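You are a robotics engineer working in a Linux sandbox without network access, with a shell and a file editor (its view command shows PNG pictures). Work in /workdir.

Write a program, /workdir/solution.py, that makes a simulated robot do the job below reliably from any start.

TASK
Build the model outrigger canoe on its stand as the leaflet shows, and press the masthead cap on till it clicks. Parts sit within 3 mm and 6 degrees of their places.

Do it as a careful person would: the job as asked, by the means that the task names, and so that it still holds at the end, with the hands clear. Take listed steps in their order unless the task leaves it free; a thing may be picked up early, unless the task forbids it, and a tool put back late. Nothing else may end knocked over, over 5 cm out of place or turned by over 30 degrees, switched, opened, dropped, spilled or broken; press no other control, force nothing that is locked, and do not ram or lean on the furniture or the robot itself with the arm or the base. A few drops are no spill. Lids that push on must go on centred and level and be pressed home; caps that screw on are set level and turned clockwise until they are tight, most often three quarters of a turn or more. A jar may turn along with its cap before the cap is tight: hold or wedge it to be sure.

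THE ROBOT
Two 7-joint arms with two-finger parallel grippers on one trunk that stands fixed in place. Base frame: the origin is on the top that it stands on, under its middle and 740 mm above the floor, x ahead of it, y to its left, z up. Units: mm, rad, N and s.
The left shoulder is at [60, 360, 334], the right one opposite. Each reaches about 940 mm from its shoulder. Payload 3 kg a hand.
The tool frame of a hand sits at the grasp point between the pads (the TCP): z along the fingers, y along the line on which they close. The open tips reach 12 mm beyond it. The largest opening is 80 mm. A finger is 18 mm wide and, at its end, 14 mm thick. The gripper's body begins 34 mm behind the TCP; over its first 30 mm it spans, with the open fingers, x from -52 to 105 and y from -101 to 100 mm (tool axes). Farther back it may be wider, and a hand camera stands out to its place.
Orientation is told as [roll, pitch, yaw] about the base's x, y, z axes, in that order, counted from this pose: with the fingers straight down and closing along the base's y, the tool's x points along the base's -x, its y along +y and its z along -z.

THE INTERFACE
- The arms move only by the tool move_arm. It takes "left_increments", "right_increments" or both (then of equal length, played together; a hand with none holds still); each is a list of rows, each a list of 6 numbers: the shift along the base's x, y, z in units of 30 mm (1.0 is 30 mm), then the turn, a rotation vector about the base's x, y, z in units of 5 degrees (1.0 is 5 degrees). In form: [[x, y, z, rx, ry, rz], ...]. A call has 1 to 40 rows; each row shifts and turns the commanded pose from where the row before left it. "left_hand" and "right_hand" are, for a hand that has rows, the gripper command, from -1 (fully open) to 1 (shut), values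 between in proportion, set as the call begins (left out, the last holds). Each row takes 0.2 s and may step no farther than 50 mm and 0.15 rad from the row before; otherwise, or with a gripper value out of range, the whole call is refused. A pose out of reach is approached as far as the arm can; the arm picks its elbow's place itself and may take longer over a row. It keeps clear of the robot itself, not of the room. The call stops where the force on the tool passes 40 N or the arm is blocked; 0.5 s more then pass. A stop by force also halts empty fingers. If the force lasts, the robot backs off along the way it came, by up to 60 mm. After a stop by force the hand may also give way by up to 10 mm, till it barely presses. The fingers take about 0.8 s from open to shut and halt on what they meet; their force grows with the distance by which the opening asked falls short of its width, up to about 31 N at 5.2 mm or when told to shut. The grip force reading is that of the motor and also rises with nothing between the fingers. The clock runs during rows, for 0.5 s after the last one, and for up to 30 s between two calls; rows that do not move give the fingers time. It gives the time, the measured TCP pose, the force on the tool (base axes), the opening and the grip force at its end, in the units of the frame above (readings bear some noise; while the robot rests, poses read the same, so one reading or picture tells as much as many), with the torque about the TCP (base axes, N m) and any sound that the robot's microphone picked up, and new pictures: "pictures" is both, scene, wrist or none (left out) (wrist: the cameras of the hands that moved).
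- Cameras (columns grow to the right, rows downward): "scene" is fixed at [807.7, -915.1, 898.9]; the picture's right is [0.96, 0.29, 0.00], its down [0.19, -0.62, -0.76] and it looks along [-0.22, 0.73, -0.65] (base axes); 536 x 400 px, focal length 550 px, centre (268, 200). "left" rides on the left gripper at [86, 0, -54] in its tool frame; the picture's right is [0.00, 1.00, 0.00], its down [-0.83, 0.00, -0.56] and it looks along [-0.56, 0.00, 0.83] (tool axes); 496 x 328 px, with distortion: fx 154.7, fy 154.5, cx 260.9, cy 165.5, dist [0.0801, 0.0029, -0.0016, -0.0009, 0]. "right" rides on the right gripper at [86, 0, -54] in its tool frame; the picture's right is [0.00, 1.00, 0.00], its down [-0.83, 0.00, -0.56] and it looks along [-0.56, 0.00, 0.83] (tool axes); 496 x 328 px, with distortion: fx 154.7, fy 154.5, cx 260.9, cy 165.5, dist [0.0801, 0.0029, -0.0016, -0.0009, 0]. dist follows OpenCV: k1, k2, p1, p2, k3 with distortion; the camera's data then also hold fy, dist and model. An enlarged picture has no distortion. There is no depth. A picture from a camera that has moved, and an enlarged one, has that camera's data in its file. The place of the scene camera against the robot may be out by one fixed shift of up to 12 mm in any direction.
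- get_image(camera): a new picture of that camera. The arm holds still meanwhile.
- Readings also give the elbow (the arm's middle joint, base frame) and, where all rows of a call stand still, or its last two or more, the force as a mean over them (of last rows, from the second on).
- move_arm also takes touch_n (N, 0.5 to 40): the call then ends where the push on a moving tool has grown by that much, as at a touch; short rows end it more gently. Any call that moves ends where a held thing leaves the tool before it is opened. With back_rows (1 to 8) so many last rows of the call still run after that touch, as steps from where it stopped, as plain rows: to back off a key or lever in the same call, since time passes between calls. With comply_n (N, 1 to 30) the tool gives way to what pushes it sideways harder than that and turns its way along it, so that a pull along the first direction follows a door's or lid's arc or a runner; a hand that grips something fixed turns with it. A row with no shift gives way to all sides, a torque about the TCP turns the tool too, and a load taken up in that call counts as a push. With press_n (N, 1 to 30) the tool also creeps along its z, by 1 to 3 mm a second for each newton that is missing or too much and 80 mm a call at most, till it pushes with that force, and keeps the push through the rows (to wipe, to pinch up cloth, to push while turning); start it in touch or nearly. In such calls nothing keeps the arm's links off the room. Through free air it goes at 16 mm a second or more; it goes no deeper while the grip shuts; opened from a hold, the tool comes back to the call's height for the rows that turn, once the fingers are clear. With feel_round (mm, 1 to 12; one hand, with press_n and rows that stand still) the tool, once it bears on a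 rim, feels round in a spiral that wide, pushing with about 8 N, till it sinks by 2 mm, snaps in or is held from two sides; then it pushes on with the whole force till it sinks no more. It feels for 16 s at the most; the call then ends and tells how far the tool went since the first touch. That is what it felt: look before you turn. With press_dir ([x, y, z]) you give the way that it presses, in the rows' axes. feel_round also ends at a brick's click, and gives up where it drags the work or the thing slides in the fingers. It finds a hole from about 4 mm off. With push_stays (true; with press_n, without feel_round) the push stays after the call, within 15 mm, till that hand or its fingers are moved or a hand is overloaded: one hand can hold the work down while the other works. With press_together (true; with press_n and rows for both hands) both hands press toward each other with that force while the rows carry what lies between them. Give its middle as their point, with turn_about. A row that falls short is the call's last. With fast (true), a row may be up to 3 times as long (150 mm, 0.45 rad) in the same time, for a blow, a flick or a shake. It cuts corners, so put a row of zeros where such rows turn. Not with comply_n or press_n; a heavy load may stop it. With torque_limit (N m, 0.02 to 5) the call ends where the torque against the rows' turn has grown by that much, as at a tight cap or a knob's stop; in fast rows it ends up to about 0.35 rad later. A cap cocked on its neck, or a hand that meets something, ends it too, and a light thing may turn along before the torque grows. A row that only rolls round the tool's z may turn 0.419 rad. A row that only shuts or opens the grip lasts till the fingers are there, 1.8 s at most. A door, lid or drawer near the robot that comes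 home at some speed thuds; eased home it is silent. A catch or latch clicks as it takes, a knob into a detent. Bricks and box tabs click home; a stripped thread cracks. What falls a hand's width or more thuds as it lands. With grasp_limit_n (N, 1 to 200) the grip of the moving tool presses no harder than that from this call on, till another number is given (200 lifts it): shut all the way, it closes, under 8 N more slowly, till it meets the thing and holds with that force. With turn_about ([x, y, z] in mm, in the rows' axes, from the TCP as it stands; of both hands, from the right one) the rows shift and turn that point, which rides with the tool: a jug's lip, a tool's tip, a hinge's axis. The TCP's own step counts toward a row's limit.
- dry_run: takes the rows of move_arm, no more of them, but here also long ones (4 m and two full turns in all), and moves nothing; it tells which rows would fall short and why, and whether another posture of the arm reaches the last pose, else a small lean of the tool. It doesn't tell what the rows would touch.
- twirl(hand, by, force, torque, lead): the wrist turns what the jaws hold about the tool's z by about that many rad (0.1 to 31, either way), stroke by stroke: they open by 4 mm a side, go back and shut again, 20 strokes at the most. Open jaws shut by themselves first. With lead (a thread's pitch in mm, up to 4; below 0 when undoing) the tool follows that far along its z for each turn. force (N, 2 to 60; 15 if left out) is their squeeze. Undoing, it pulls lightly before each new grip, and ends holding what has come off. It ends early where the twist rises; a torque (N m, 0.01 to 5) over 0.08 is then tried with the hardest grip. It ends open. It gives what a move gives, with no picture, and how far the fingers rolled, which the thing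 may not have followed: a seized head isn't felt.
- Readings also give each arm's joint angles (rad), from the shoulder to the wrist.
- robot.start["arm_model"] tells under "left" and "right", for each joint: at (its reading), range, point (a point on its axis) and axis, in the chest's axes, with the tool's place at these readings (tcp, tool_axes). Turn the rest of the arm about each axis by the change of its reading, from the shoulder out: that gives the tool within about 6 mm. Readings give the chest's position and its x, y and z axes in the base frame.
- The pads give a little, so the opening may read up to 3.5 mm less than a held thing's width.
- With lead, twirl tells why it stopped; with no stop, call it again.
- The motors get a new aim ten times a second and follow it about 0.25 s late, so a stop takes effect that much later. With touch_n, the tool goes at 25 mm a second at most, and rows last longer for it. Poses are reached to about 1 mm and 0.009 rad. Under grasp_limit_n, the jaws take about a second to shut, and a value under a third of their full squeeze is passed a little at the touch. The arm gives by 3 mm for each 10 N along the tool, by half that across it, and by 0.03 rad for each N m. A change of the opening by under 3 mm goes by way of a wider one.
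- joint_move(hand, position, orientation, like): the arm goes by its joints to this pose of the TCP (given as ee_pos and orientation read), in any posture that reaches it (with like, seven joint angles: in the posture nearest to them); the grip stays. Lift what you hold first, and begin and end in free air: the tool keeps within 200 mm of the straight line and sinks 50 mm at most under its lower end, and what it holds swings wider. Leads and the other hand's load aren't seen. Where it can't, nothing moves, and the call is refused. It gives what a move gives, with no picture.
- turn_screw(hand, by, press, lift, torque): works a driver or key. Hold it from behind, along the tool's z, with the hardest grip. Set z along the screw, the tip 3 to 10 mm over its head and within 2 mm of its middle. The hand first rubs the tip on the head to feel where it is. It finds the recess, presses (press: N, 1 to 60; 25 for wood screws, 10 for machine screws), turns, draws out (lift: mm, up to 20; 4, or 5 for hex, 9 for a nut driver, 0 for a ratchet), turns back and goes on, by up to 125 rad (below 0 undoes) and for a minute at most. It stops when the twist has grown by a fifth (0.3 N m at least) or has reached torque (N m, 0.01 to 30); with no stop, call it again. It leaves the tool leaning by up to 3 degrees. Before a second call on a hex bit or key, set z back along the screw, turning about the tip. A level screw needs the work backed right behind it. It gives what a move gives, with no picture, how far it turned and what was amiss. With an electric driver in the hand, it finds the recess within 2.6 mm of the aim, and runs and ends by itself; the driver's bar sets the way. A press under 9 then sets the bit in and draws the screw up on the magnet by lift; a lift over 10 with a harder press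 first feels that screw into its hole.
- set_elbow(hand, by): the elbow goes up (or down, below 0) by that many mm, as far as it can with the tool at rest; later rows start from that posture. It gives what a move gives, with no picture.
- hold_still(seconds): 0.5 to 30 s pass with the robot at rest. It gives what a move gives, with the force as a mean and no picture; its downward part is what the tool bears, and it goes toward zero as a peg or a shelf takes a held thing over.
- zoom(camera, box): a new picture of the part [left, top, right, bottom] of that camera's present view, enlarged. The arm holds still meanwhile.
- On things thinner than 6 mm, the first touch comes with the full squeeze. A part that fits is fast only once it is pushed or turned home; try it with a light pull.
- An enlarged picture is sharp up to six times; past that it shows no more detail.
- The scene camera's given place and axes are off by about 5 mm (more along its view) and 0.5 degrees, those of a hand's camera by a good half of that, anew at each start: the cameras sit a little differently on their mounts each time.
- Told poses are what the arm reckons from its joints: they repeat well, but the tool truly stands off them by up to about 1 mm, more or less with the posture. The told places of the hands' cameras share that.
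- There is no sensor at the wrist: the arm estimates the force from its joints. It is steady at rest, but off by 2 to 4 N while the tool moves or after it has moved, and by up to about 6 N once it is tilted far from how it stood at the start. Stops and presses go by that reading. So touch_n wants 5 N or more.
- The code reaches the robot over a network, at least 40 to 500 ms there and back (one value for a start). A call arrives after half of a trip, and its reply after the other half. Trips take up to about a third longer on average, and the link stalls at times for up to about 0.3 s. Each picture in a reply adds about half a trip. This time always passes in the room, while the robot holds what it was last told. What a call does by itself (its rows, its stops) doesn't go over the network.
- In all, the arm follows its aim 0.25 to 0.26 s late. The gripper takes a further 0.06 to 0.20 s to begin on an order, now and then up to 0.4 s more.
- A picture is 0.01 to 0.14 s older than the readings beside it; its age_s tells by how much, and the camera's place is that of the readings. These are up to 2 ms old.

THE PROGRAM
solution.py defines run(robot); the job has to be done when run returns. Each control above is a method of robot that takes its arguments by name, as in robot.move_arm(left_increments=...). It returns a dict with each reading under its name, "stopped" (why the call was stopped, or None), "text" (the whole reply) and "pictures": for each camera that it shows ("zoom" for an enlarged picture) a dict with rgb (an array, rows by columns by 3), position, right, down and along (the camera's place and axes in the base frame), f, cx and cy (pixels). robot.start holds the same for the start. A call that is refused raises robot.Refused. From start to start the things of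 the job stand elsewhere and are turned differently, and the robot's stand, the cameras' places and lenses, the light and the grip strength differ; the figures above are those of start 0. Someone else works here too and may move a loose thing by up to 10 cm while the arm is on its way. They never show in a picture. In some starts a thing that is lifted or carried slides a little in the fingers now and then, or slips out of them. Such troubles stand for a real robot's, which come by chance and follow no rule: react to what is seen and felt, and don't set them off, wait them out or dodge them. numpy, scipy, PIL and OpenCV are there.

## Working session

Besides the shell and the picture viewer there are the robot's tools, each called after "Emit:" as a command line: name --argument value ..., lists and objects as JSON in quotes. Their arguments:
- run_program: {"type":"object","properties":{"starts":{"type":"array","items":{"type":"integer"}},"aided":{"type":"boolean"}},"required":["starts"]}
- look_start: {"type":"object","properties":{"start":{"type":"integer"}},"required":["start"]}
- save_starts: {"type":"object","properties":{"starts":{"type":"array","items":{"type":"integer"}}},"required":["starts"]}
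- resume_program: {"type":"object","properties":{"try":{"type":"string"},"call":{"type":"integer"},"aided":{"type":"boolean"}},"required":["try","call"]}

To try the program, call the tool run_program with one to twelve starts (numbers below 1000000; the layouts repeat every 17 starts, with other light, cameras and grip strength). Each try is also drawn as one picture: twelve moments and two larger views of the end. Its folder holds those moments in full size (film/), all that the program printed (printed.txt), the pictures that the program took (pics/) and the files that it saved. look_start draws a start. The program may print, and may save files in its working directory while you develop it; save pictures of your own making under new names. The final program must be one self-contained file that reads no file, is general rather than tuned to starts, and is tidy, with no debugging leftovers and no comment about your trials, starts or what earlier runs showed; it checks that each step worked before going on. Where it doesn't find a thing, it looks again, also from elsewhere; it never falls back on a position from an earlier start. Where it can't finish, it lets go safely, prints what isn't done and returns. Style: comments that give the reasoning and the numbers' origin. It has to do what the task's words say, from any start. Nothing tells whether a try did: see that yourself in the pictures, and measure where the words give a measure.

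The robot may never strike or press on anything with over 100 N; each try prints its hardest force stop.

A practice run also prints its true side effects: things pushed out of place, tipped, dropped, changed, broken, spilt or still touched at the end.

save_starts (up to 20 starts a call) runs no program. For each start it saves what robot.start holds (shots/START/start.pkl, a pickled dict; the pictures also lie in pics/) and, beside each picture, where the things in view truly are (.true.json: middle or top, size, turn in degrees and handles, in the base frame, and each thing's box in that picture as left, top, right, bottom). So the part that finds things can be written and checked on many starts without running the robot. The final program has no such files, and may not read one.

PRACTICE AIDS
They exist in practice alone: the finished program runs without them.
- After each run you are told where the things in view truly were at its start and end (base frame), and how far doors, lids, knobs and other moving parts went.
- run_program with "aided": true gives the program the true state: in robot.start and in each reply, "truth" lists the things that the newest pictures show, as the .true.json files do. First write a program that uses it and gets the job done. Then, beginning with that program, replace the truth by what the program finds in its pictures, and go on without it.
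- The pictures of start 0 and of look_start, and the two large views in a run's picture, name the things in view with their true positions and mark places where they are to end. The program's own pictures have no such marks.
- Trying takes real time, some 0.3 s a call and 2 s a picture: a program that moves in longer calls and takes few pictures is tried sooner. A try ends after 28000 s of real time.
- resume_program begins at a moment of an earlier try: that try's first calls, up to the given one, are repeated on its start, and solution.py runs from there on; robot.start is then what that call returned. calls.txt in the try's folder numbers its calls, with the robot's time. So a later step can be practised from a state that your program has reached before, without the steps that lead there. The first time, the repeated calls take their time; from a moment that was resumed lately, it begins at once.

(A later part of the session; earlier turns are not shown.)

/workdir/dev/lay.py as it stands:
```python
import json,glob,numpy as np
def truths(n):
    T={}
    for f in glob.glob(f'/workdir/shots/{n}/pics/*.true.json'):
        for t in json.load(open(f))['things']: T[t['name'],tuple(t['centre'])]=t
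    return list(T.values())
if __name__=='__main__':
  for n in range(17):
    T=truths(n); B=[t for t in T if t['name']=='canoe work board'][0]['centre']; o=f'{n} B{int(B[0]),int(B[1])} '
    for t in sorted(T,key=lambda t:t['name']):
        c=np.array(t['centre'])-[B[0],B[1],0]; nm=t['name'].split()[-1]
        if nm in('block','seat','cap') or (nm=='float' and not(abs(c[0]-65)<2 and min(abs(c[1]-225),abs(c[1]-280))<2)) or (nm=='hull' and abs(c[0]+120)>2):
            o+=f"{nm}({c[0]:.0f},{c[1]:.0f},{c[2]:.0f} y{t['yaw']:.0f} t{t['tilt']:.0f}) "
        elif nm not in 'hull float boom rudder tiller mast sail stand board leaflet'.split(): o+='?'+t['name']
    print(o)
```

```bash
cd /workdir && cat src/55_plan.py src/60_bench.py
```

```text
# ----------------------------------------------------------------------------------------------
# Choosing a grip that suits both where a part lies and where it has to go.
# ----------------------------------------------------------------------------------------------

APPROACH = 30.0             # mm along the fingers by which the hand comes and leaves
# How much wider than a part the fingers open, the room that they then keep beside them, the cost.
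PLAYS = [(16.0, 4, 0.0), (10.0, 3, 0.25), (7.0, 2, 0.6), (6.0, 1, 1.2)]
LEAST_PLAY = PLAYS[-1][0]


def backed(tool, by=APPROACH):
    return tool @ pose(-by * Z)


class End:
    """One end of a carry: what each grip costs with the part in each of some poses."""

    def __init__(self, arm, kind, poses, relief):
        self.kind, self.poses, self.relief = kind, poses, relief
        grips, widths, _ = kind.grips
        self.costs = np.full((len(poses), len(grips)), np.inf)
        self.gaps = {}
        # A first sieve: the corners of the fingertips and of the plug box, the camera and the palm.
        palm = np.vstack([box(*PALM_BOXES[k]) for k in range(3)])
        for costs, where in zip(self.costs, poses):
            tools = where @ grips
            lean = angle(tools[:, :3, 2], -Z)
            # The last joint is in mid range with the camera turned 45 degrees off the shoulder.
            easy = turn(-45 * arm.outward * Z) @ unit((arm.chain.points[0] - where[:3, 3]) * (1, 1, 0))
            for width in np.unique(widths):
                k = np.flatnonzero((widths == width) & (lean < 92))
                k = k[relief.room(apply(tools[k], palm), PALM_MARGIN) >= 0]
                tips = np.vstack([box(*spans) for spans in finger_boxes(width + LEAST_PLAY)[::3]])
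                k = k[relief.room(apply(tools[k], tips), FINGER_MARGIN) >= 0]
                costs[k] = lean[k] / 120 + (lean[k] / 70) ** 2 + angle(tools[k, :3, 0], easy) / 500

    def tool(self, which, grip):
        return self.poses[which] @ self.kind.grips[0][grip]

    def examine(self, which, grip):
        """Tries the whole hand there, once, and raises the cost if it is cramped or does not fit."""
        if (which, grip) in self.gaps:
            return False
        tool, width = self.tool(which, grip), self.kind.grips[1][grip]
        way = np.array([backed(tool, by) for by in (0, 8, 18, APPROACH)])
        palm = apply(way[::3], PALM_SKIN)
        gap, cost = None, np.inf
        if self.relief.room(palm, PALM_MARGIN).min() >= 0:
            for play, beside, cramped in PLAYS:
                room = min(self.relief.room(apply(way, finger_skin(g)), margin).min() + margin
                           for g, margin in ((width, FINGER_MARGIN), (width + play, beside)))
                if room >= FINGER_MARGIN:
                    gap = width + play
                    cost = (cramped + 0.2 * max(0, 2 * FINGER_MARGIN - room)
                            + 0.4 * (self.relief.room(palm, 2 * PALM_MARGIN).min() < 0))
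                    break
        self.gaps[which, grip] = gap
        self.costs[which, grip] += cost
        return True

    def rule_out(self, which, grip):
        """If the arm cannot take up one grip, it cannot take up those that are nearly the same."""
        for costs, where in zip(self.costs, self.poses):
            tool, k = inverse(where) @ self.tool(which, grip), np.flatnonzero(np.isfinite(costs))
            grips = self.kind.grips[0][k]
            is_near = np.linalg.norm((grips - tool)[:, :3, 3], axis=1) < 25
            costs[k[is_near & (turn_between(grips, tool) < 5)]] = np.inf


@functools.lru_cache(maxsize=None)
def fouls(kind, grip):
    """Whether anything but the pads would touch the part, in the grip or on the way there."""
    tool, width = kind.grips[0][grip], kind.grips[1][grip]
    return any(kind.shape.touches(apply(backed(tool, by), finger_skin(width + 2)), 0.5)
               or kind.shape.touches(apply(backed(tool, by), PALM_SKIN), PALM_MARGIN)
               for by in (0, 15, APPROACH))


def laden_skin(shape, held):
    """The outside of the hand together with a shape that it holds (tool frame)."""
    return np.vstack([HAND_SKIN, apply(held, np.vstack([shape.skin(400)[0], shape.corners]))])


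class Plan:
    """The cheapest way for an arm to carry a part to one of some goals; found tells if there is any."""

    def __init__(self, arm, part, goals, others):
        kind, relief, all_around = part.kind, Relief(others), Relief(others + [part])
        grips, widths, costs = kind.grips
        pick = End(arm, kind, kind.squared(part.pose) @ kind.twins, relief)
        for tool in part.misses:        # what has failed once is tried again only as a last resort
            pick.costs += 1.5 * (turn_between(pick.poses[:, None] @ grips, tool) < 25)
        put = End(arm, kind, goals, relief)
        live = np.flatnonzero(np.isfinite(pick.costs.min(0) + put.costs.min(0)))
        # Where it makes no other difference, the part is turned as little as it can be.
        turning = turn_between(pick.poses[:, None], put.poses) / 400
        self.arm, self.found, routes = arm, False, 0
        while len(live) and routes < 250 and not self.found:
            totals = costs[live] + pick.costs[:, live].min(0) + put.costs[:, live].min(0)
            grip, self.cost = live[totals.argmin()], totals.min()
            live = live[np.isfinite(totals)]
            pairs = pick.costs[:, None, grip] + put.costs[:, grip] + turning
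            a, b = np.unravel_index(pairs.argmin(), pairs.shape)
            if not len(live) or fouls(kind, grip):
                live = live[live != grip]
                continue
            if pick.examine(a, grip) or put.examine(b, grip):
                continue
            routes += 1
            grasp, release = pick.tool(a, grip), put.tool(b, grip)
            coming = route(arm.chain, arm.joints, arm.aim, backed(grasp), all_around, HAND_SKIN)
            joints = coming and arm.chain.trace(coming[2], [grasp], relief)
            if joints is None:
                pick.rule_out(a, grip)
                continue
            going = route(arm.chain, joints, grasp, release, relief,
                          laden_skin(kind.shape, inverse(grips[grip])))
            if not going or arm.chain.trace(going[2], [backed(release)], relief) is None:
                put.rule_out(b, grip)
                continue
            self.found, self.grip, self.width = True, grips[grip], widths[grip]
            self.origin, self.goal, self.goal_index = pick.poses[a], put.poses[b], b
            self.pick_gap, self.put_gap = pick.gaps[a, grip], put.gaps[b, grip]
            log("plan", arm.side, part.name, "cost", self.cost, "grip", self.grip[:3, 3], self.width, self.pick_gap, self.put_gap, yaw_and_lean(grasp), yaw_and_lean(release), "high", going[1][-1][2, 3], "tries", routes, len(pick.gaps))


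# ----------------------------------------------------------------------------------------------
# The bench: both arms, and where everything is.
# ----------------------------------------------------------------------------------------------

FLAT = np.array([1, 1, 0.01, 0.01, 0.01, 0.25])     # spread of a big thing that lies flat, per mm

# Scores. Fits to the thing itself reach 0.75 to 0.98, fits to other edges about 0.2 to 0.5.
GLIMPSED, SEEN, CERTAIN = 0.5, 0.65, 0.88


class Bench:
    def __init__(self, robot):
        self.sounds = []
        self.arms = [Arm(robot, side, self.sounds) for side in ("left", "right")]
        self.board, self.stand = Thing("board", BOARD), Thing("stand", STAND)
        self.leaflet = Thing("leaflet", LEAFLET)
        # Big parts come first: once they are known, their paints no longer mislead.
        self.parts = [Part(kind) for kind in (SAIL, HULL, FLOAT, FLOAT, MAST, BOOM, BOOM, RUDDER,
                                              BLOCK, TILLER, SEAT, CAP)]

    def others(self, *left_out):
        return [thing for thing in (self.board, self.stand, self.leaflet, *self.parts)
                if thing.pose is not None and thing not in left_out]

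    def by_nearness(self, point):
        return sorted(self.arms, key=lambda arm: np.linalg.norm(arm.chain.points[0] - point)
                      - 60 * (not arm.is_parked))

    # Moving about. Only one arm is out at a time, so the two never meet.

    def go(self, arm, target, gap=Arm.OPEN):
        way = route(arm.chain, arm.joints, arm.aim, target, Relief(self.others()), HAND_SKIN)
        if way is None:
            return False
        for other in self.arms:
            if other is not arm:
                self.park(other)
        up, across, _ = way
        if np.linalg.norm(up[-1] - arm.aim) > 1:
            arm.travel(up)
        arm.travel(across, line(across[-1], target, 20), gap=gap)
        return True

    def park(self, arm):
        if not arm.is_parked:
            if not self.go(arm, arm.parking):
                arm.rise(arm.parking[2, 3])
            arm.straighten()

    # The first look round.

    def survey(self):
        for arm in self.arms:
            arm.rise(arm.parking[2, 3])
            arm.travel(line(arm.aim, arm.parking), gap=Arm.OPEN)
            arm.straighten()
        wide = [arm.look() for arm in self.arms]
        self.board.pose = find_board(wide)
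        self.stand.pose = self.board.pose @ STAND_ON_BOARD
        bare = [[(x, y, BOARD_TOP) for x in range(-150, 151, 10)]
                for y in range(-340, 341, 10) if abs(y) > 110]
        for arm, view in zip(self.arms, wide):
            colours, inside = from_above(view, view.rgb, apply(self.board.pose, bare))
            arm.grey = view.grey = np.median(colours[inside], 0)
        Fit([self.board, self.stand], wide, [], 8 * FLAT)
        views = []
        for arm in self.arms:
            views += self.calibrate(arm)
            self.park(arm)
        views += self.overview()
        Fit([self.board], views[:8], [self.stand], 0.5 * FLAT, search=False)
        self.find_leaflet([arm.look() for arm in self.arms])
        for kind in dict.fromkeys(part.kind for part in self.parts):
            for part, home in zip([p for p in self.parts if p.kind is kind], kind.homes):
                evidence = Evidence(views, self.others(part))
                part.is_measured = choose(part, [self.board.pose @ home], evidence, 1.5) > SEEN
                if not part.is_measured:
                    part.pose = None
        self.guess_missing(views)

    def overview(self):
        for arm in self.arms:
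            self.park(arm)
        return [view for arm in self.arms for view in self.tiles(arm)]

    def take_stock(self, parts):
        """Looks whether some parts still lie where they did, since others may have moved them."""
        views = self.overview()
        for part in filter(lambda part: part.pose is not None, parts):
            # A worth of zero means hidden; well below that, other colours show in its place.
            worth = Evidence(views, self.others(part)).worth(part.shape, part.pose[None])[0]
            log("stock", part.name, worth)
            if worth < -0.05:
                part.pose, part.is_measured = None, False
        self.guess_missing(views)

    def tiles(self, arm):
        """Four pictures of the arm's half of the board and of the table round it."""
        return [arm.look(self.board.pose[:3, 3] + box(x, np.multiply(y, arm.outward), 0))
                for x in ((-330, -50), (-80, 200)) for y in ((-20, 290), (250, 560))]

    def find_leaflet(self, views):
        evidence = Evidence(views, self.others())
        spot = self.board.pose[:3, 3] - 300 * X     # it stands between the board and the robot
        self.leaflet.pose = evidence.lay(LEAFLET, np.eye(3), spot)
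        for mm in (15, 4):
            fit = Fit([self.leaflet], views, self.others(), mm * FLAT)
        log("leaflet", self.leaflet.middle, turn_of(self.leaflet.pose[:3, :3]), fit.score)

    def calibrate(self, arm):
        """Finds how the camera truly sits on its hand, from four views of the stand.

        The stand lies level at a known height, which gives the camera's height and tilt; turning
        the hand gives its offset, and shifting the hand gives its turn."""
        views, tools, fits = [], [], []
        for yaw in (30, -30, -90, -150):
            axes = turn(yaw * arm.outward * Z) @ DOWN
            # 235 mm keeps the fingertips over the sail, wherever that may be.
            tool = pose(self.stand.pose[:3, 3] * (1, 1, 0) + 30 * axes[:, 0] + 235 * Z, axes)
            if not views:
                arm.travel(line(arm.aim, shifted(tool, 100 * Z)))
            arm.travel(line(arm.aim, tool))
            views.append(arm.look(around(self.stand.corners, 15)))
            tools.append(arm.tool)
            both = [self.stand, self.board]
            Fit(both, views[-1:], [], (6, 6, 4, 0.4, 0.4, 1.5), self.stand.pose)
            fit = Fit(both[:1], views[-1:], both, (3, 3, 3, 1, 1, 1), self.stand.pose, search=False)
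            if fit.score > 0.5:
                fits.append((arm.tool, inverse(views[-1].pose) @ self.stand.pose,
                             fit.covariance + np.diag([Fit.ARM_ERROR] * 3 + [0.06] * 3) ** 2))
        if len(fits) < 3:
            raise Trouble(f"the {arm.side} camera does not make out the stand")
        level = upright((*self.stand.pose[:2, 3], STAND_ON_BOARD[2, 3]),
                        turn_of(self.stand.pose[:3, :3])[2])

        def unpack(x):
            return arm.mount @ pose(x[:3], turn(x[3:6])), level @ upright((*x[6:8], 0), x[8])

        def misses(x):
            mount, stand = unpack(x)
            return np.concatenate([x[:6] / (3, 3, 6, 0.4, 0.4, 0.4)] + [
                np.linalg.solve(np.linalg.cholesky(covariance), difference(tool @ mount @ seen, stand))
                for tool, seen, covariance in fits])

        x = least_squares(misses, np.zeros(9), loss="soft_l1").x
        arm.mount, self.stand.pose = unpack(x)
        log("mount", x, self.stand.pose[:3, 3], len(fits))
        self.board.pose = self.stand.pose @ inverse(STAND_ON_BOARD)
        for view, tool in zip(views, tools):
            view.pose = tool @ arm.mount
        return views

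    # Looking for one part.

    def leads(self, part, views):
        """Poses near which the views suggest the part, the likeliest first."""
        evidence, relief = Evidence(views, self.others(part)), Relief(self.others(part))
        spots = evidence.spots(part.kind, relief, self.board.pose[:2, 3] - (80, 0), (300, 620), 4)
        matches = [ways_to_lie(part.kind, spot, evidence, relief)[0] for spot in spots]
        log("leads", part.name, [(worth, apply(where, part.shape.middle)) for worth, where in matches])
        return [where for worth, where in sorted(matches, key=lambda m: -m[0]) if worth > 0.05]

    def guess_missing(self, views):
        """A first idea of where the loose parts are, so that the arms keep clear of them."""
        for part in self.parts:
            if part.pose is None:
                part.pose = next(iter(self.leads(part, views)), None)

    def vantages(self, arm, thing):
        """Tool poses from which the camera sees a thing, the best first."""
        relief, others = Relief(self.others()), self.others(thing)
        points, normals, _ = thing.shape.skin(160)
        points, normals = apply(thing.pose, points), normals @ thing.pose[:3, :3].T
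        options = []
        for yaw, far in itertools.product(range(0, 360, 30), (0, 50, 120, 200)):
            axes = turn(yaw * Z) @ DOWN
            # 25 degrees off plumb is well clear of the fingers, which begin at 50.
            distance = far + 140 + thing.shape.radius / 2
            eye = thing.middle + distance * (turn(25 * axes[:, 1]).T @ Z)
            tool = pose(eye - axes @ arm.mount[:3, 3], axes)
            if relief.room(apply(tool, HAND_SKIN), TRAVEL_MARGIN) > 10:
                sights = (points - eye)[((points - eye) * normals).sum(1) < 0]
                fingers = Thing("fingers", fingers_shape(Arm.OPEN), tool)
                hidden = cast(others + [fingers], eye, unit(sights))[0] < np.linalg.norm(sights, axis=1) - 3
                options.append((3 * hidden.mean() + far / 150 + angle(axes[:, 0], arm.aim[:3, 0]) / 300, tool))
        return [tool for _, tool in sorted(options, key=lambda option: option[0])]

    def go_round(self, thing):
        """Takes a camera to two sides of a thing, at least 75 degrees apart; gives the arm at each."""
        arm, first = self.by_nearness(thing.middle)[0], None
        for _ in range(2):
            for tool in self.vantages(arm, thing):
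                if (first is None or angle(tool[:3, 0], first) > 75) and self.go(arm, tool):
                    first = tool[:3, 0]
                    yield arm
                    break

    def inspect(self, part):
        """Looks closely at where a part is thought to be. Tells whether it is there."""
        before = part.pose
        part.views = [arm.look(around(part.corners, 22)) for arm in self.go_round(part)]
        evidence, relief = Evidence(part.views, self.others(part)), Relief(self.others(part))
        score = choose(part, [before], evidence, 2) if part.is_measured else 0
        if score < CERTAIN:
            spot = next(evidence.spots(part.kind, relief, part.middle[:2], (25, 25), 1))
            matches = ways_to_lie(part.kind, spot, evidence, relief)
            guesses = [where for worth, where in matches[:12] if worth > max(0.0, matches[0][0] - 0.2)]
            choose(part, [before] + guesses, evidence, 3)
            score = choose(part, [part.pose], evidence, 1.5)
        log("inspect", part.name, score, part.middle, part.pose[:3, 2], turn_of(part.pose[:3, :3]))
        dump("inspect", part, part.views, self)
        part.is_measured = score >= SEEN
        if not part.is_measured:
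            part.pose = before
        return part.is_measured

    def sweeps(self, last_seen):
        """Sets of pictures in which to look for a part: from here, from afar, then from all round."""
        for arm in self.arms:
            if not arm.is_parked and last_seen is not None:
                arm.rise(240)
                yield [arm.look(around(last_seen, 150) * (1, 1, 0))]
        yield self.overview()
        for arm in self.arms:
            for x, y, yaw in ((60, 100, -150), (60, 400, -150), (-60, 200, 70)):
                place = self.board.pose[:3, 3] + (x, y * arm.outward, 330)
                if self.go(arm, pose(place, turn(yaw * arm.outward * Z) @ DOWN)):
                    yield self.tiles(arm)

    def locate(self, part):
        """Makes sure where a part is now, searching farther and farther if it has moved."""
        last_seen = None if part.pose is None else part.middle
        if last_seen is not None and self.inspect(part):
            return
        tried = []
        for views in self.sweeps(last_seen):
            for lead in self.leads(part, views)[:3]:
                part.pose, part.is_measured = lead, False
                if sum(np.linalg.norm(part.middle - other) < 12 for other in tried) < 2:
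                    tried.append(part.middle)
                    if self.inspect(part):
                        return
        part.pose = None
        raise Trouble(f"the {part.name} is nowhere to be seen")
```

```bash
cd /workdir && cat src/65_carry.py; cat dev/hooks.py
```

```text
# ----------------------------------------------------------------------------------------------
# Handling one part.
# ----------------------------------------------------------------------------------------------

TOUCH = 12.0        # N; the arm's force reading is off by up to 6 N, and this harms no part
HOVER = 14.0        # mm between a carried part and whatever it is to go on or into


class Carry:
    """One part, from the moment the hand comes for it until the hand has let go."""

    def __init__(self, bench, part, plan):
        self.bench, self.part, self.plan, self.arm = bench, part, plan, plan.arm
        self.held = None        # the part's pose in the tool frame, while it is between the pads

    def relief(self):
        return Relief(self.bench.others(self.part))

    def check(self, stopped=None):
        """Follows the part after a move, and passes on why that move was stopped."""
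        part = self.part
        if stopped:
            self.arm.settle()
        part.pose = self.arm.tool @ self.held
        if self.arm.gap < 1.5:
            fall = self.relief().room(apply(part.pose, part.shape.skin(160)[0]), 0)
            part.pose, part.is_measured, self.held = shifted(part.pose, -max(fall, 0) * Z), False, None
            raise Dropped(f"the {part.name} has slipped out of the fingers")
        return stopped

    def move_to(self, tool, step, **options):
        return self.check(self.arm.move(line(self.arm.aim, tool, step), **options))

    def grip(self):
        arm, part, plan, bench = self.arm, self.part, self.plan, self.bench
        part.pose = plan.origin
        if not bench.go(arm, backed(part.pose @ plan.grip), plan.pick_gap):
            raise Trouble(f"there is no way to the {part.name}")
        view = arm.look(around(part.corners, 6))
        fit = Fit([part], [view], bench.others(), slack(part.shape, 1))
        log("ready", fit.score, fit.count, fit.change)
        has_moved = fit.score < GLIMPSED or np.abs(fit.change[:3]).max() > 4
        fit.undo()
        dump("ready", part, [view], bench)
        if has_moved:
            raise Trouble(f"the {part.name} is no longer where it was")
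        Fit([part], part.views + [view], bench.others(), slack(part.shape, 1), search=False)
        part.pose = part.kind.twin_of(part.pose, plan.origin)
        grasp = part.pose @ plan.grip
        part.misses.append(grasp)
        stopped = arm.ease_to(grasp, -20 * grasp[:3, 2], touch_n=TOUCH)
        if stopped and np.linalg.norm(difference(grasp, arm.tool)[:3]) > 2:
            log("met", difference(grasp, arm.tool), arm.force)
            arm.move(line(arm.aim, backed(arm.aim), 5))
            raise Trouble(f"the fingers met something on their way to the {part.name}")
        arm.move([arm.aim] * 4, gap=0)
        log("gripped", arm.gap, plan.width, difference(grasp, arm.tool), arm.force)
        if not -3.5 < arm.gap - plan.width < 2:     # the pads give by up to 3.5 mm
            gap = arm.gap
            arm.open(plan.pick_gap)
            raise Trouble(f"the fingers shut to {gap:.0f} mm on the {part.name}")
        # The pads centre and square the part; along them it stays as it lay.
        off = difference(grasp, arm.tool) * (1, 0, 1, 0, 1, 0)
        self.held = inverse(plan.grip @ pose(off[:3], turn(off[3:])))

    def lift(self):
        # The deepest holders are 20 mm deep, and only the masthead is longer.
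        if self.move_to(shifted(self.arm.aim, (max(20, self.part.kind.depth) + 4) * Z), 4):
            raise Trouble(f"the {self.part.name} does not come free")
        self.part.misses, self.part.was_lifted = [], True
        self.look_at_part()

    def look_at_part(self):
        """Measures how the part sits in the hand: it may have slid or swung between the pads."""
        arm, part = self.arm, self.part
        arm.settle()
        self.check()
        views = [arm.look(around(part.corners, 5))]
        if part.kind in (MAST, SAIL):       # their keys are small beside the whole
            views.append(arm.look(around(apply(part.pose, part.kind.keys), 25)))
        fits = []
        for mm in (1, 4, 9):
            spread = (mm, 0.4, mm, 0.7, 2.5 * mm, 0.7 * np.sqrt(mm))
            fit = Fit([part], views, self.bench.others(), spread, arm.tool @ pose(PAD_MIDDLE * Z))
            # A slide along the line of sight hardly shows, so a long one has to fit clearly better.
            fits.append((fit.score - 0.06 * (mm > 1), part.pose))
            if mm == 1 or fits[-1][0] > fits[0][0]: log("in hand", mm, fit.score, fit.count, fit.change, arm.gap)
            fit.undo()
            if fit.score > CERTAIN:
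                break
        score, where = max(fits, key=lambda fit: fit[0])
        if score < GLIMPSED:
            dump("askew", part, views, self.bench)
            raise Trouble(f"the {part.name} does not sit squarely between the pads")
        part.pose, self.held = where, inverse(arm.tool) @ where
        dump("hand", part, views, self.bench)

    def tool_for(self, goal):
        """The tool pose that brings the part to goal, turned as it was planned."""
        return self.part.kind.twin_of(goal, self.plan.goal) @ inverse(self.held)

    def bring_to(self, tool):
        arm = self.arm
        way = route(arm.chain, arm.joints, arm.aim, tool, self.relief(),
                    laden_skin(self.part.shape, self.held))
        if way is None:
            raise Trouble(f"there is no way to carry the {self.part.name}")
        up, across, _ = way
        stopped = self.check(arm.move(with_pauses(line(arm.aim, up[-1], 20), across)))
        if stopped:
            raise Trouble(f"carrying the {self.part.name} was stopped: {stopped}")

    def bring_over(self, goal, height):
        """Carries the part to a height over goal, and makes sure that the hand has room there."""
        self.bring_to(shifted(self.tool_for(goal), height * Z))
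        self.look_at_part()
        tool = self.tool_for(goal)
        hand = np.vstack([finger_skin(self.plan.width), PALM_SKIN])
        if self.relief().room(apply(tool, hand), 0) < -1.5:
            raise Trouble(f"the {self.part.name} has slid so far that the hand would not fit")
        if self.move_to(shifted(tool, height * Z), 10):
            raise Trouble(f"the {self.part.name} met something on its way down")

    def set_down(self, tool):
        """Lowers the part to 2 mm under where it should bear; the arm gives that much at 7 N."""
        if not self.check(self.arm.ease_to(shifted(tool, 8 * Z), 8 * Z, touch_n=TOUCH)):
            self.move_to(shifted(self.arm.aim, -10 * Z), 1.5, touch_n=TOUCH)
        self.let_go()

    def put_back(self):
        tool = self.plan.origin @ inverse(self.held)
        if np.linalg.norm((tool - self.arm.tool)[:2, 3]) > 3:
            self.bring_to(shifted(tool, 30 * Z))
            self.check(self.arm.ease_to(shifted(tool, 22 * Z), 8 * Z, touch_n=TOUCH))
        self.set_down(tool)

    def put_down(self):
        lowest = self.part.corners[:, 2].min()
        self.move_to(shifted(self.arm.aim, -lowest * Z), 3, touch_n=TOUCH / 2)
        self.let_go()

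    def let_go(self):
        """Takes the push off first, lest the hand spring down as the fingers open."""
        arm = self.arm
        self.move_to(shifted(arm.aim, max(0, (arm.tool - arm.aim)[2, 3] - 1) * Z), 3)
        arm.open(self.plan.width + LEAST_PLAY)
        self.held = None
        arm.move(line(arm.aim, backed(arm.aim), 5), gap=self.plan.put_gap)


# development only: logging
import pickle, time, numpy as np
np.set_printoptions(suppress=True, precision=2, linewidth=200)
_LOG=[None]
def _f(a):
    if isinstance(a,(float,np.floating)): return f'{a:.2f}'
    if isinstance(a,(list,tuple)): return '['+' '.join(_f(x) for x in a)+']'
    if isinstance(a,np.ndarray) and a.ndim==1: return '('+' '.join(f'{x:.1f}' if abs(x)>=10 else f'{x:.2f}' for x in a)+')'
    return str(a)
def log(*a):
    if _LOG[0] is None: _LOG[0]=open('log.txt','w')
    print(*[_f(x) for x in a],file=_LOG[0],flush=True)
def pack(v): return dict(rgb=v.rgb.astype('u1'),pose=v.pose,f=v.f,cx=v.centre[0]+.5,cy=v.centre[1]+.5,grey=v.grey,hands=[(2*(h.shape.solids[3].points[:,1].min()+.8),h.pose) for h in v.hands[:1]],load=[(h.name,h.pose) for h in v.hands[1:]],station=id(v.station))
_N=[0]
def dump(tag,thing,views,bench):
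    _N[0]+=1; T=bench.others(); log('   #',_N[0],tag)
    pickle.dump(dict(tag=tag,which=T.index(thing) if thing in T else -1,things=[(t.name,t.pose) for t in T],views=[pack(v) for v in views]),open(f'd{_N[0]:03d}.pkl','wb'))
def log_reply(reply):
    if reply.get('heard') or reply.get('stopped'): log('   !',reply.get('clock'),(reply.get('stopped') or '')[:110],reply.get('heard'))
def usage():
    import resource
    r=resource.getrusage(resource.RUSAGE_SELF); return f'cpu {r.ru_utime+r.ru_stime:.0f} rss {r.ru_maxrss//1024}'
```

```bash
cd /workdir && cat src/70_build.py
```

```text
# ----------------------------------------------------------------------------------------------
# Building.
# ----------------------------------------------------------------------------------------------

LIMIT_MM, LIMIT_DEGREES = 2.5, 4.5      # the task's 3 mm and 6 degrees, less the error in measuring


class Place:
    """Where a part belongs: on the parts in some other places, or on the stand.

    Its play lets it rock and twist there, and its weight makes it sag (all in degrees)."""

    def __init__(self, kind, bearers, position, yaw=0, rock=0.05, twist=0.5, sag=(0, 0, 0)):
        self.kind, self.bearers, self.on_bearer = kind, bearers, upright(position, yaw)
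        self.play, self.sag = (0.5, 0.5, 0.25, rock, rock, twist), pose(rotation=turn(sag))
        self.on_stand = bearers[0].on_stand @ self.on_bearer if bearers else self.on_bearer
        self.part, self.tries = None, 0


def leaflet_places():
    """The places in the leaflet's order. Its first step is the stand, which is set up already."""
    hull = Place(HULL, [], (0, 0, 0))
    floats = [Place(FLOAT, [], (0, y, 0), rock=0.3) for y in (-80, 80)]
    booms = [Place(BOOM, [hull, *floats], (x, 0, DECK), 90) for x in (60, -60)]
    seat = Place(SEAT, [hull], (-99, 0, DECK), twist=1.5)
    block = Place(BLOCK, [hull], (8, 0, DECK), twist=1)
    rudder = Place(RUDDER, [hull], (-153, 0, DECK), rock=0.7, twist=2.5)
    tiller = Place(TILLER, [rudder], (0, 0, 20), rock=0.7, twist=2.5)
    mast = Place(MAST, [block], (0, 0, 0), rock=1.5)
    sail = Place(SAIL, [mast], (0, 0, 135), rock=1.5, twist=2.5, sag=SAIL_SAG)
    cap = Place(CAP, [mast], (0, 0, 162 - CAP.depth), rock=1)
    return [hull, *floats, *booms, seat, block, rudder, tiller, mast, sail, cap]


class Builder(Bench):
    TRIES = 8       # for each place

    def __init__(self, robot):
        super().__init__(robot)
        self.places = leaflet_places()
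        self.carry = None

    # Knowing the model.

    def model(self):
        return [place.part for place in self.places if place.part]

    def loose(self):
        return [part for part in self.parts if part not in self.model()]

    def to_come(self, raised=0):
        """The finished model as it will stand, or so many mm higher."""
        return [Thing("", place.kind.shape, shifted(self.stand.pose @ place.on_stand, raised * Z))
                for place in self.places]

    def stack(self, place):
        """The part in a place, and all that it bears."""
        return [place.part] + [part for rider in self.places if rider.part and rider.bearers[:1] == [place]
                               for part in self.stack(rider)]

    def goal(self, place):
        """The pose of a seated part, from where its bearers are seen to be."""
        if not place.bearers:
            return self.stand.pose @ place.on_bearer
        first, *floats = [bearer.part for bearer in place.bearers]
        base = first.kind.twin_of(first.pose, self.stand.pose)
        goal = base @ place.on_bearer
        if floats:      # a boom has to meet their pins too: share out the misfit
            pins = [goal[:3, 3]] + [apply(FLOAT.twin_of(part.pose, base), place.on_bearer[:3, 3])
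                                    for part in floats]
            goal = pose(np.average(pins, 0, (2, 1, 1)),
                        swing(goal[:3, 0], pins[2] - pins[1]) @ goal[:3, :3])
        return goal

    def fit_model(self, views, centre):
        """The arms are true to about 1 mm only, so the model is measured anew from each posture."""
        firm = [self.stand] + [part for part in self.model() if part.kind not in (MAST, SAIL, CAP)]
        fit = Fit(firm, views, self.others(), (1.2, 1.2, 0.5, 0.05, 0.05, 0.3), pose(centre))
        log("model", fit.score, fit.count, fit.change)
        if fit.score < GLIMPSED:
            fit.undo()

    def fit_seated(self, place, views):
        """Measures a part within the play that it has in its place."""
        fit = Fit(self.stack(place), views, self.others(), place.play, place.part.pose)
        log("seated", place.part.name, fit.score, fit.count, fit.change)
        if fit.score < GLIMPSED:
            fit.undo()

    def fit_bearers(self, place, views):
        self.fit_model(views, self.goal(place)[:3, 3])
        for bearer in place.bearers:
            self.fit_seated(bearer, views)

    def has_clicked(self):
        """The cap snaps as it takes, and pops if it comes loose again."""
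        return [sound for sound in self.sounds if sound in ("snap", "click", "pop")][-1:] not in ([], ["pop"])

    def sits_well(self, part, place):
        mm, degrees = part.offset_from(self.goal(place) @ place.sag)
        log("sits", part.name, mm, degrees, difference(part.kind.twin_of(self.goal(place), part.pose), part.pose))
        return mm < LIMIT_MM and degrees < LIMIT_DEGREES and (part.kind is not CAP or self.has_clicked())

    def accept(self, part, place):
        """Counts a part that has just been located as built in, if it sits well in the place."""
        if part.offset_from(self.goal(place))[0] > 40:
            return False
        self.fit_bearers(place, part.views)
        if not self.sits_well(part, place):
            return False
        place.part, part.pose = part, part.kind.twin_of(self.goal(place) @ place.sag, part.pose)
        self.fit_seated(place, part.views)
        return True

    def review(self):
        """Looks the model over from two sides, and gives the places whose parts look amiss."""
        views = [arm.look(around(part.corners, 30)) for arm in self.go_round(self.stand)
                 for part in self.model() if part.kind in (HULL, BLOCK, RUDDER, SAIL, CAP)]
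        self.fit_model(views, self.stand.middle)
        amiss = []
        for place in filter(lambda place: place.part, self.places):
            self.fit_seated(place, views)
            part, before = place.part, place.part.pose
            score = choose(part, [before], Evidence(views, self.others(part)), 1)
            log("review", part.name, score)
            if score < GLIMPSED or not self.sits_well(part, place):
                amiss.append(place)
            part.pose = before
        dump("review", self.stand, views, self)
        return amiss

    # Putting a part in.

    def plan(self, part, goals, obstacles=None):
        for arm in self.by_nearness(part.middle):
            plan = Plan(arm, part, goals, obstacles or self.others(part))
            if plan.found:
                return plan
        return None

    def take(self, part, plan):
        self.carry = Carry(self, part, plan)
        self.carry.grip()
        return self.carry

    def look_at_place(self, carry, place):
        """The part in the hand hides its own place, so the hand steps aside, to either side."""
        arm, hover, views = carry.arm, carry.arm.aim, []
        keys = apply(self.goal(place), place.kind.keys + place.kind.depth * Z)
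        region = around(keys, {HULL: 110, FLOAT: 50}.get(place.kind, 32))
        relief, skin = carry.relief(), laden_skin(carry.part.shape, carry.held)
        stops, rise = [], 0
        for side in (28, -28):
            aside = shifted(hover, side * unit(hover[:3, 1] * (1, 1, 0)))
            need = -relief.room(apply(np.array(line(hover, aside, 7)), skin), 4).min()
            if need < 20:
                stops, rise = stops + [aside], max(rise, need)
        for stop in [shifted(aside, rise * Z) for aside in stops] + [hover]:
            path = line(arm.aim, shifted(hover, rise * Z), 14) + line(shifted(hover, rise * Z), stop, 14)
            if carry.check(arm.move(path)):
                raise Trouble(f"the {carry.part.name} met something over its place")
            arm.settle()
            carry.check()
            views.append(arm.look(region, carry.part))
        held, carry.part.pose = carry.part.pose, None       # each view knows where it was then
        self.fit_bearers(place, views)
        dump("mate", place.bearers[0].part if place.bearers else self.stand, views, self)
        carry.part.pose = held

    def press_home(self, carry, goal, may_feel):
        """Lowers the part into its seat from where it is. Tells whether it got there."""
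        arm, part = carry.arm, carry.part
        seat, way = carry.tool_for(goal), goal[:3, 2]

        def height():
            return (arm.tool - seat)[:3, 3] @ way

        # Aiming 3 mm too deep presses it home with about 7 N.
        carry.move_to(shifted(arm.aim, -(height() + 3) * way), 1.5, touch_n=TOUCH)
        log("down", (arm.tool - seat)[:3, 3], arm.force)
        if may_feel and height() > 2:
            carry.check(arm.move([arm.aim] * 3, press_n=TOUCH, press_dir=(-way).tolist(), feel_round=4))
            log("felt", (arm.tool - seat)[:3, 3], arm.force)
        if part.kind is CAP:
            # Each further mm adds about 2 N. Pressing on hard after the click would spring the cap.
            for _ in range(10):
                if not self.has_clicked() and abs(height()) < 4:
                    carry.move_to(shifted(arm.aim, -way), 1)
                    log("cap", (arm.tool - seat)[:3, 3], arm.force)
            return self.has_clicked()
        carry.look_at_part()
        keys = part.kind.keys
        proud = (apply(part.kind.twin_of(part.pose, goal), keys) - apply(goal, keys)) @ way
        log("proud", proud, part.offset_from(goal))
        return proud.max() < 2

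    def insert(self, carry, place):
        depth = place.kind.depth
        carry.bring_over(self.goal(place), depth + HOVER)
        for attempt in range(4):
            self.look_at_place(carry, place)
            carry.look_at_part()
            goal = self.goal(place)
            seat, way = carry.tool_for(goal), goal[:3, 2]
            carry.check(carry.arm.ease_to(shifted(seat, (depth + 2) * way), 9 * way, touch_n=TOUCH))
            if self.press_home(carry, goal, attempt > 0):
                return
            carry.move_to(shifted(carry.arm.tool, (seat - carry.arm.tool)[:3, 3] @ way * way
                                  + (depth + HOVER) * way), 4)
        raise Trouble(f"the {carry.part.name} does not go into its place")

    def put_in(self, part, places):
        twins = part.kind.twins
        plan = self.plan(part, np.concatenate([self.goal(place) @ twins for place in places]))
        if not plan:
            self.lay_aside(part)
            raise Trouble(f"no grip on the {part.name} suited its place, so it was laid down anew")
        place = places[plan.goal_index // len(twins)]
        carry = self.take(part, plan)
        carry.lift()
        self.insert(carry, place)
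        carry.let_go()
        return place

    def is_started(self, part, place):
        """Whether a part is on its pegs or in its hole, if not yet home or not yet straight."""
        goal = self.goal(place)
        off = difference(goal, part.kind.twin_of(part.pose, goal))
        return (np.hypot(*off[:2]) < 3 and off[2] < part.kind.depth - 2 and np.hypot(*off[3:5]) < 12
                and (abs(off[5]) < 12 or part.kind is SAIL))

    def set_right(self, part, place):
        """Straightens a part and presses it home. Pulling it off might take its bearers along."""
        goal = self.goal(place)
        goal = shifted(goal, (part.kind.twin_of(part.pose, goal) - goal)[:3, 3] * (1, 1, 0))
        plan = self.plan(part, goal @ part.kind.twins)
        if not plan:
            raise Trouble(f"the hand has no room to set the {part.name} right")
        plan.goal = plan.origin
        carry = self.take(part, plan)
        seat = carry.tool_for(goal)
        carry.move_to(shifted(seat, (carry.arm.tool - seat)[2, 3] * Z), 1.5, touch_n=TOUCH)
        if not self.press_home(carry, goal, True):
            carry.lift()
            self.insert(carry, place)
        carry.let_go()

    def free_spots(self, part):
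        """Three places on the bare board with room for the part and, round it, for the hand."""
        heights = Relief(self.others(part) + self.to_come()).heights
        bare, low = (cv2.distanceTransform(np.uint8(free), cv2.DIST_L2, 3)
                     for free in (np.abs(heights - BOARD_TOP) < 2, heights < 45))
        worth = np.minimum(bare, part.shape.radius + 25) + np.minimum(low, 130) / 5
        for _ in range(3):
            x, y = np.unravel_index(worth.argmax(), worth.shape)
            worth[x - 80:x + 80, y - 80:y + 80] = 0
            yield (*(Relief.CORNER + (x, y)), BOARD_TOP)

    def lay_aside(self, part):
        """Lays a part down in the open, as near to upright as the hand can turn it in one go."""
        spots = [upright(spot, yaw) for spot in self.free_spots(part) for yaw in range(0, 360, 30)]
        for rest in part.kind.rests:
            plan = self.plan(part, spots @ part.shape.resting(rest))
            if plan:
                carry = self.take(part, plan)
                carry.lift()
                carry.bring_over(plan.goal, HOVER + 4)
                carry.set_down(carry.tool_for(plan.goal))
                return
        raise Trouble(f"the hand has no room to grip the {part.name}")

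    def fill(self, part, places):
        """Gets a part into one of some places, and sees that it sits well there."""
        self.locate(part)
        place = min(places, key=lambda place: part.offset_from(self.goal(place)))
        if self.accept(part, place):
            return
        if self.is_started(part, place):
            self.set_right(part, place)
        else:
            place = self.put_in(part, places)
        if part.kind is SAIL:       # let go, it sags on the mast and draws the mast over as far again
            mast = pose(place.bearers[0].part.pose[:3, 3], self.stand.pose[:3, :3]) @ place.sag
            place.bearers[0].part.pose, part.pose = mast, mast @ place.on_bearer @ place.sag
        self.locate(part)
        if not self.accept(part, place):
            raise Trouble(f"the {part.name} does not sit as it should")

    # The whole job.

    def clear_ground(self):
        """Moves the parts that the growing model would put out of reach, while they can be had."""
        for part in self.parts:
            if part.pose is not None and not part.is_measured:      # the holders are out of the way
                turn_at = [place.kind for place in self.places].index(part.kind)
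                # The pose is only a guess so far; the 25 mm are to be on the safe side.
                obstacles = [self.board, self.stand] + self.to_come(25)[:turn_at]
                if not self.plan(part, part.kind.squared(part.pose) @ part.kind.twins, obstacles):
                    log("in the way", part.name)
                    for _ in range(3):
                        with reported():
                            self.locate(part)
                            self.lay_aside(part)
                            break
                        self.free_hands()

    def free_hands(self):
        """Puts back what a hand still holds or, failing that, sets it down right where it is."""
        for way_out in (Carry.put_back, Carry.put_down):
            if self.carry and self.carry.held is not None:
                with reported():
                    way_out(self.carry)

    def reopen(self, places):
        """Marks places as still to be done, unless other parts rest on them."""
        for place in reversed(places):
            if not any(rider.part and place in rider.bearers for rider in self.places):
                place.part = None

    def work_on(self, place):
        places = [p for p in self.places if p.kind is place.kind and not p.part]
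        parts = [part for part in self.loose() if part.kind is place.kind]
        # One of two equal parts may lie in the other's way; but what has been lifted is seen through.
        part = next((p for p in parts if p.was_lifted), parts[place.tries // 2 % len(parts)])
        log("=====", part.name, max(arm.reply["clock"] for arm in self.arms), usage())
        try:
            self.fill(part, places)
        except Trouble as trouble:
            print(trouble)
            log("TROUBLE", trouble)
            place.tries += 1
            self.free_hands()
            if isinstance(trouble, Dropped):
                self.locate(part)
                self.reopen(self.review() if self.model() else [])
            if place.tries % 3 == 2:
                self.take_stock(self.loose())

    def build(self):
        """Gives the places that are not done."""
        for _ in range(3):
            while todo := [place for place in self.places if not place.part]:
                if todo[0].tries >= self.TRIES:
                    return todo
                with reported():
                    self.work_on(todo[0])
            amiss = self.review()
            self.reopen(amiss)
            if all(place.part for place in amiss):
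                break
        return amiss


def run(robot):
    builder = Builder(robot)
    undone = builder.places
    with reported():
        builder.survey()
        builder.clear_ground()
        undone = builder.build()
    for arm in builder.arms:
        with reported():
            builder.park(arm)
    if undone:
        print("Not done, or not seen to be right:", ", ".join(place.kind.name for place in undone))
    else:
        print("The canoe is built and its cap has clicked.")
    log("END", [place.kind.name for place in undone], builder.sounds, usage())
```

```bash
cd /workdir && cat dev/dd.py dev/refit.py dev/ed.py dev/lg.sh; cat /tmp/smoke.py; ls runs | tail -12; ls runs/017_start24 | head -20; python3 dev/lay.py
```

```text
exec(open('/workdir/dev/world.py').read())
BY={k.name:k for k in KN.values()}; SHP={'board':BOARD,'stand':STAND,'leaflet':LEAFLET}
def rundir(r): return sorted(glob.glob(f'/workdir/runs/*{r}'))[-1]
def load(r,i):
    d=pickle.load(open(f'{rundir(r)}/d{i:03d}.pkl','rb')); T=[]
    for n,p in d['things']:
        t=Part(BY[n]) if n in BY else Thing(n,SHP[n]); t.pose=p; T.append(t)
    return T[d['which']],T,[unpack(v) for v in d['views']],d['tag']
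def index(r):
    o=[]
    for f in sorted(glob.glob(rundir(r)+'/d*.pkl')):
        d=pickle.load(open(f,'rb')); o.append((int(f[-7:-4]),d['tag'],d['things'][d['which']][0]))
    return o
def show(r,ids,k=1.0,cols=3,all=False):
    ims=[]
    for i in ids:
        t,T,V,tag=load(r,i)
        for v in V:
            im=draw(v,T if all else [t],T,k); cv2.putText(im,f'{i} {tag} {t.name}',(3,12),0,.45,(255,255,255)); ims.append(im)
    sheet([ims[i:i+cols] for i in range(0,len(ims),cols)],'/workdir/pics/a.png')
if sys.argv[0].endswith('dd.py'):
    r=sys.argv[1]
    if len(sys.argv)==2: print(' '.join(f'{i}:{t}:{n}' for i,t,n in index(r)))
    else: show(r,[int(x) for x in sys.argv[2:] if x!='all'],all='all' in sys.argv)
exec(open('/workdir/dev/dd.py').read().split("if sys.argv[0]")[0])
def soft(things,views,others,w=1.0):
    tot=0;n=0
    for v in views:
        o=Outline(v,things,[t for t in others if t not in things],900)
        if len(o.points)<5: continue
        off,wo=o.crossings(5)
        s=(np.minimum(wo/0.4,1)*np.exp(-.5*(off/w)**2)).max(1)
        k=np.where(o.sure,1,.3); tot+=(s*k).sum(); n+=k.sum()
    return tot/n
def descend(P,steps,score,rounds=3):
    best=score(P); print('start',best)
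    for r in range(rounds):
        for k,st in steps.items():
            st=st/(1.6**r)
            for d in (st,-st):
                moved=False
                while True:
                    Q=dict(P); Q[k]=P[k]+d; s=score(Q)
                    if s>best+1e-4: best=s;P=Q;moved=True
                    else: break
                if moved: break
        print(r,round(best,3),{k:round(v,2) for k,v in P.items()},flush=True)
    return P
def sub(p,*pairs):
    p='/workdir/src/'+p; s=open(p).read()
    for a,b in zip(pairs[::2],pairs[1::2]):
        assert s.count(a)==1,(p,a,s.count(a)); s=s.replace(a,b)
    open(p,'w').write(s)
def between(p,a,b,new):
    p='/workdir/src/'+p; s=open(p).read(); i=s.index(a); j=s.index(b,i) if b else len(s)
    open(p,'w').write(s[:i]+new+s[j:])
#!/bin/sh
# lg.sh RUN PATTERN [width]
grep -hE "$2" /workdir/runs/$1/log.txt | cut -c1-${3:-150}
# runs the whole program against a kinematic stand-in whose pictures are blank and whose fits always agree
exec(open('/tmp/t4.py').read().split("if __name__")[0])
core.dump=lambda *a:None
L=[]; core.log=lambda *a:L.append(' '.join(hooks._f(x) for x in a))
n=int(sys.argv[1]); b=builder(n,0)
class R:
    class Refused(Exception): pass
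    def __init__(s): s.t={a.side:a.tool for a in b.arms}; s.j={a.side:a.joints for a in b.arms}; s.j0=dict(s.j); s.g={'left':80,'right':80}; s.clock=0; s.A={a.side:a for a in b.arms}
    def rep(s,**k):
        d=dict(stopped=None,clock=s.clock,text='',**k)
        for h,t in s.t.items(): d.update({h+'_ee_pos':t[:3,3],h+'_orientation':Rotation.from_matrix(t[:3,:3]@DOWN).as_euler('xyz'),h+'_joint angles':s.j[h],h+'_force':[0,0,0],h+'_finger_gap':s.g[h]})
        return d
    def move_arm(s,**k):
        h='left' if 'left_increments' in k else 'right'; rows=np.array(k[h+'_increments']); assert 1<=len(rows)<=40
        for r in rows:
            assert np.linalg.norm(r[:3])*30<=50 and np.radians(np.linalg.norm(r[3:])*5)<=.15,r
            s.t[h]=pose(s.t[h][:3,3]+30*r[:3],turn(5*r[3:])@s.t[h][:3,:3]); s.j[h],ok=s.A[h].chain.follow(s.j[h],s.t[h]); s.clock+=.2
            if not ok or s.A[h].chain.spare(s.j[h])<-.05: print('reach',h,s.t[h][:3,3],s.j[h])
        if h+'_hand' in k: s.g[h]=(1-k[h+'_hand'])*40 or b.carry.plan.width-1
        return s.rep(heard='snap' if b.places[10].part else None)
    def hold_still(s,seconds): return s.rep()
    def joint_move(s,hand,position,orientation,like): s.t[hand]=pose(position,DOWN); s.j[hand]=s.j0[hand]; return s.rep()
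    def zoom(s,camera,box): return dict(pictures=dict(zoom=dict(rgb=np.full((328,496,3),100),f=150,cx=248,cy=164)))
r=R()
for a in b.arms: a.robot=r; a.grey=np.full(3,100.); a.sounds=b.sounds; a.is_parked=True
for p in b.parts: p.is_measured=p.kind is not CAP
def fi(s,things,views,others,spread,frame=None,search=True): s.things=things; s.before=[t.pose for t in things]; s.frame=np.eye(4); s.change=np.zeros(6); s.score=.95; s.count=100; np.array(spread,float).reshape(6)
Fit.__init__=fi; core.LIMIT_MM=5; core.ways_to_lie=lambda *a:[(0,np.eye(4))]
b.clear_ground(); print([p.kind.name for p in b.build()],r.clock)
for a in b.arms: b.park(a)
print('\n'.join(l[:150] for l in L if 'TROUBLE' in l))
b.places[10].part=None; b.set_right(b.parts[[p.kind for p in b.parts].index(SAIL)],b.places[10]); b.take_stock(b.loose())
014_start4
014_start5
015_start2
016_start2
017_start20
017_start21
017_start23
017_start24
017_start25
017_start29
017_start30
017_start31
calls.txt
d001.pkl
d002.pkl
d003.pkl
d004.pkl
d005.pkl
d006.pkl
d007.pkl
d008.pkl
d009.pkl
d010.pkl
d011.pkl
d012.pkl
d013.pkl
d014.pkl
d015.pkl
d016.pkl
d017.pkl
d018.pkl
d019.pkl
0 B(455, 10) block(-68,-328,21 y15 t0) cap(-52,407,8 y-8 t132) float(69,430,29 y-158 t0) seat(-4,-349,17 y151 t0) 
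1 B(555, -40) block(-105,-345,21 y-147 t0) cap(-17,276,21 y125 t0) float(57,376,29 y-4 t0) seat(-185,-312,12 y113 t19) 
2 B(555, -140) block(-22,-385,9 y-4 t0) cap(-13,356,21 y34 t0) float(92,448,10 y-138 t90) seat(-187,-350,11 y113 t18) 
3 B(555, 10) block(-98,-369,18 y-117 t20) cap(131,406,7 y39 t88) seat(-9,-207,17 y-145 t0) 
4 B(505, -90) hull(-156,-57,42 y-87 t0) block(21,-379,16 y-145 t16) cap(-71,34,21 y72 t0) seat(47,-201,17 y-55 t0) 
5 B(555, -140) block(-124,-367,19 y100 t24) cap(-67,3,21 y-19 t0) float(-163,283,41 y-88 t0) float(150,310,41 y101 t0) seat(-53,-193,17 y-111 t0) 
6 B(555, -90) block(-157,-371,18 y-119 t19) cap(-64,198,21 y123 t0) seat(-219,-257,5 y13 t0) 
7 B(505, 10) block(110,-372,17 y-19 t22) cap(179,-58,9 y-129 t0) float(-17,345,41 y-108 t0) seat(-141,-415,5 y130 t0) 
8 B(505, 10) block(3,-373,15 y0 t27) cap(-70,260,21 y-96 t0) float(15,413,29 y26 t0) seat(-232,-277,5 y-49 t0) 
9 B(555, -90) block(135,-372,18 y-33 t20) cap(129,349,21 y89 t0) seat(-92,-370,12 y-97 t27) 
10 B(555, -40) block(-128,-355,21 y104 t0) cap(142,375,9 y-48 t0) seat(82,-204,17 y39 t0) 
11 B(505, 10) block(18,-401,9 y-173 t0) cap(186,294,9 y34 t0) seat(-68,-333,17 y-120 t0) 
12 B(555, 10) block(26,-201,21 y-48 t0) cap(40,387,9 y153 t0) float(127,407,30 y104 t3) seat(-233,-296,5 y-57 t0) 
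13 B(555, 10) block(-139,-338,21 y39 t0) cap(78,373,8 y-176 t90) float(-36,388,30 y61 t5) seat(12,-195,17 y-174 t0) 
14 B(555, -140) hull(-149,-57,42 y86 t0) block(45,-391,9 y-157 t0) cap(-70,149,21 y-71 t0) float(7,359,41 y79 t0) seat(127,-370,12 y-9 t25) 
15 B(555, 10) block(-37,-367,18 y164 t27) cap(24,243,21 y-7 t0) float(41,410,29 y154 t0) seat(-216,-322,5 y94 t0) 
16 B(505, 10) hull(-83,-70,42 y-90 t0) block(106,-384,15 y32 t23) cap(-82,329,21 y-176 t0) seat(-125,-341,17 y-25 t0) 
```

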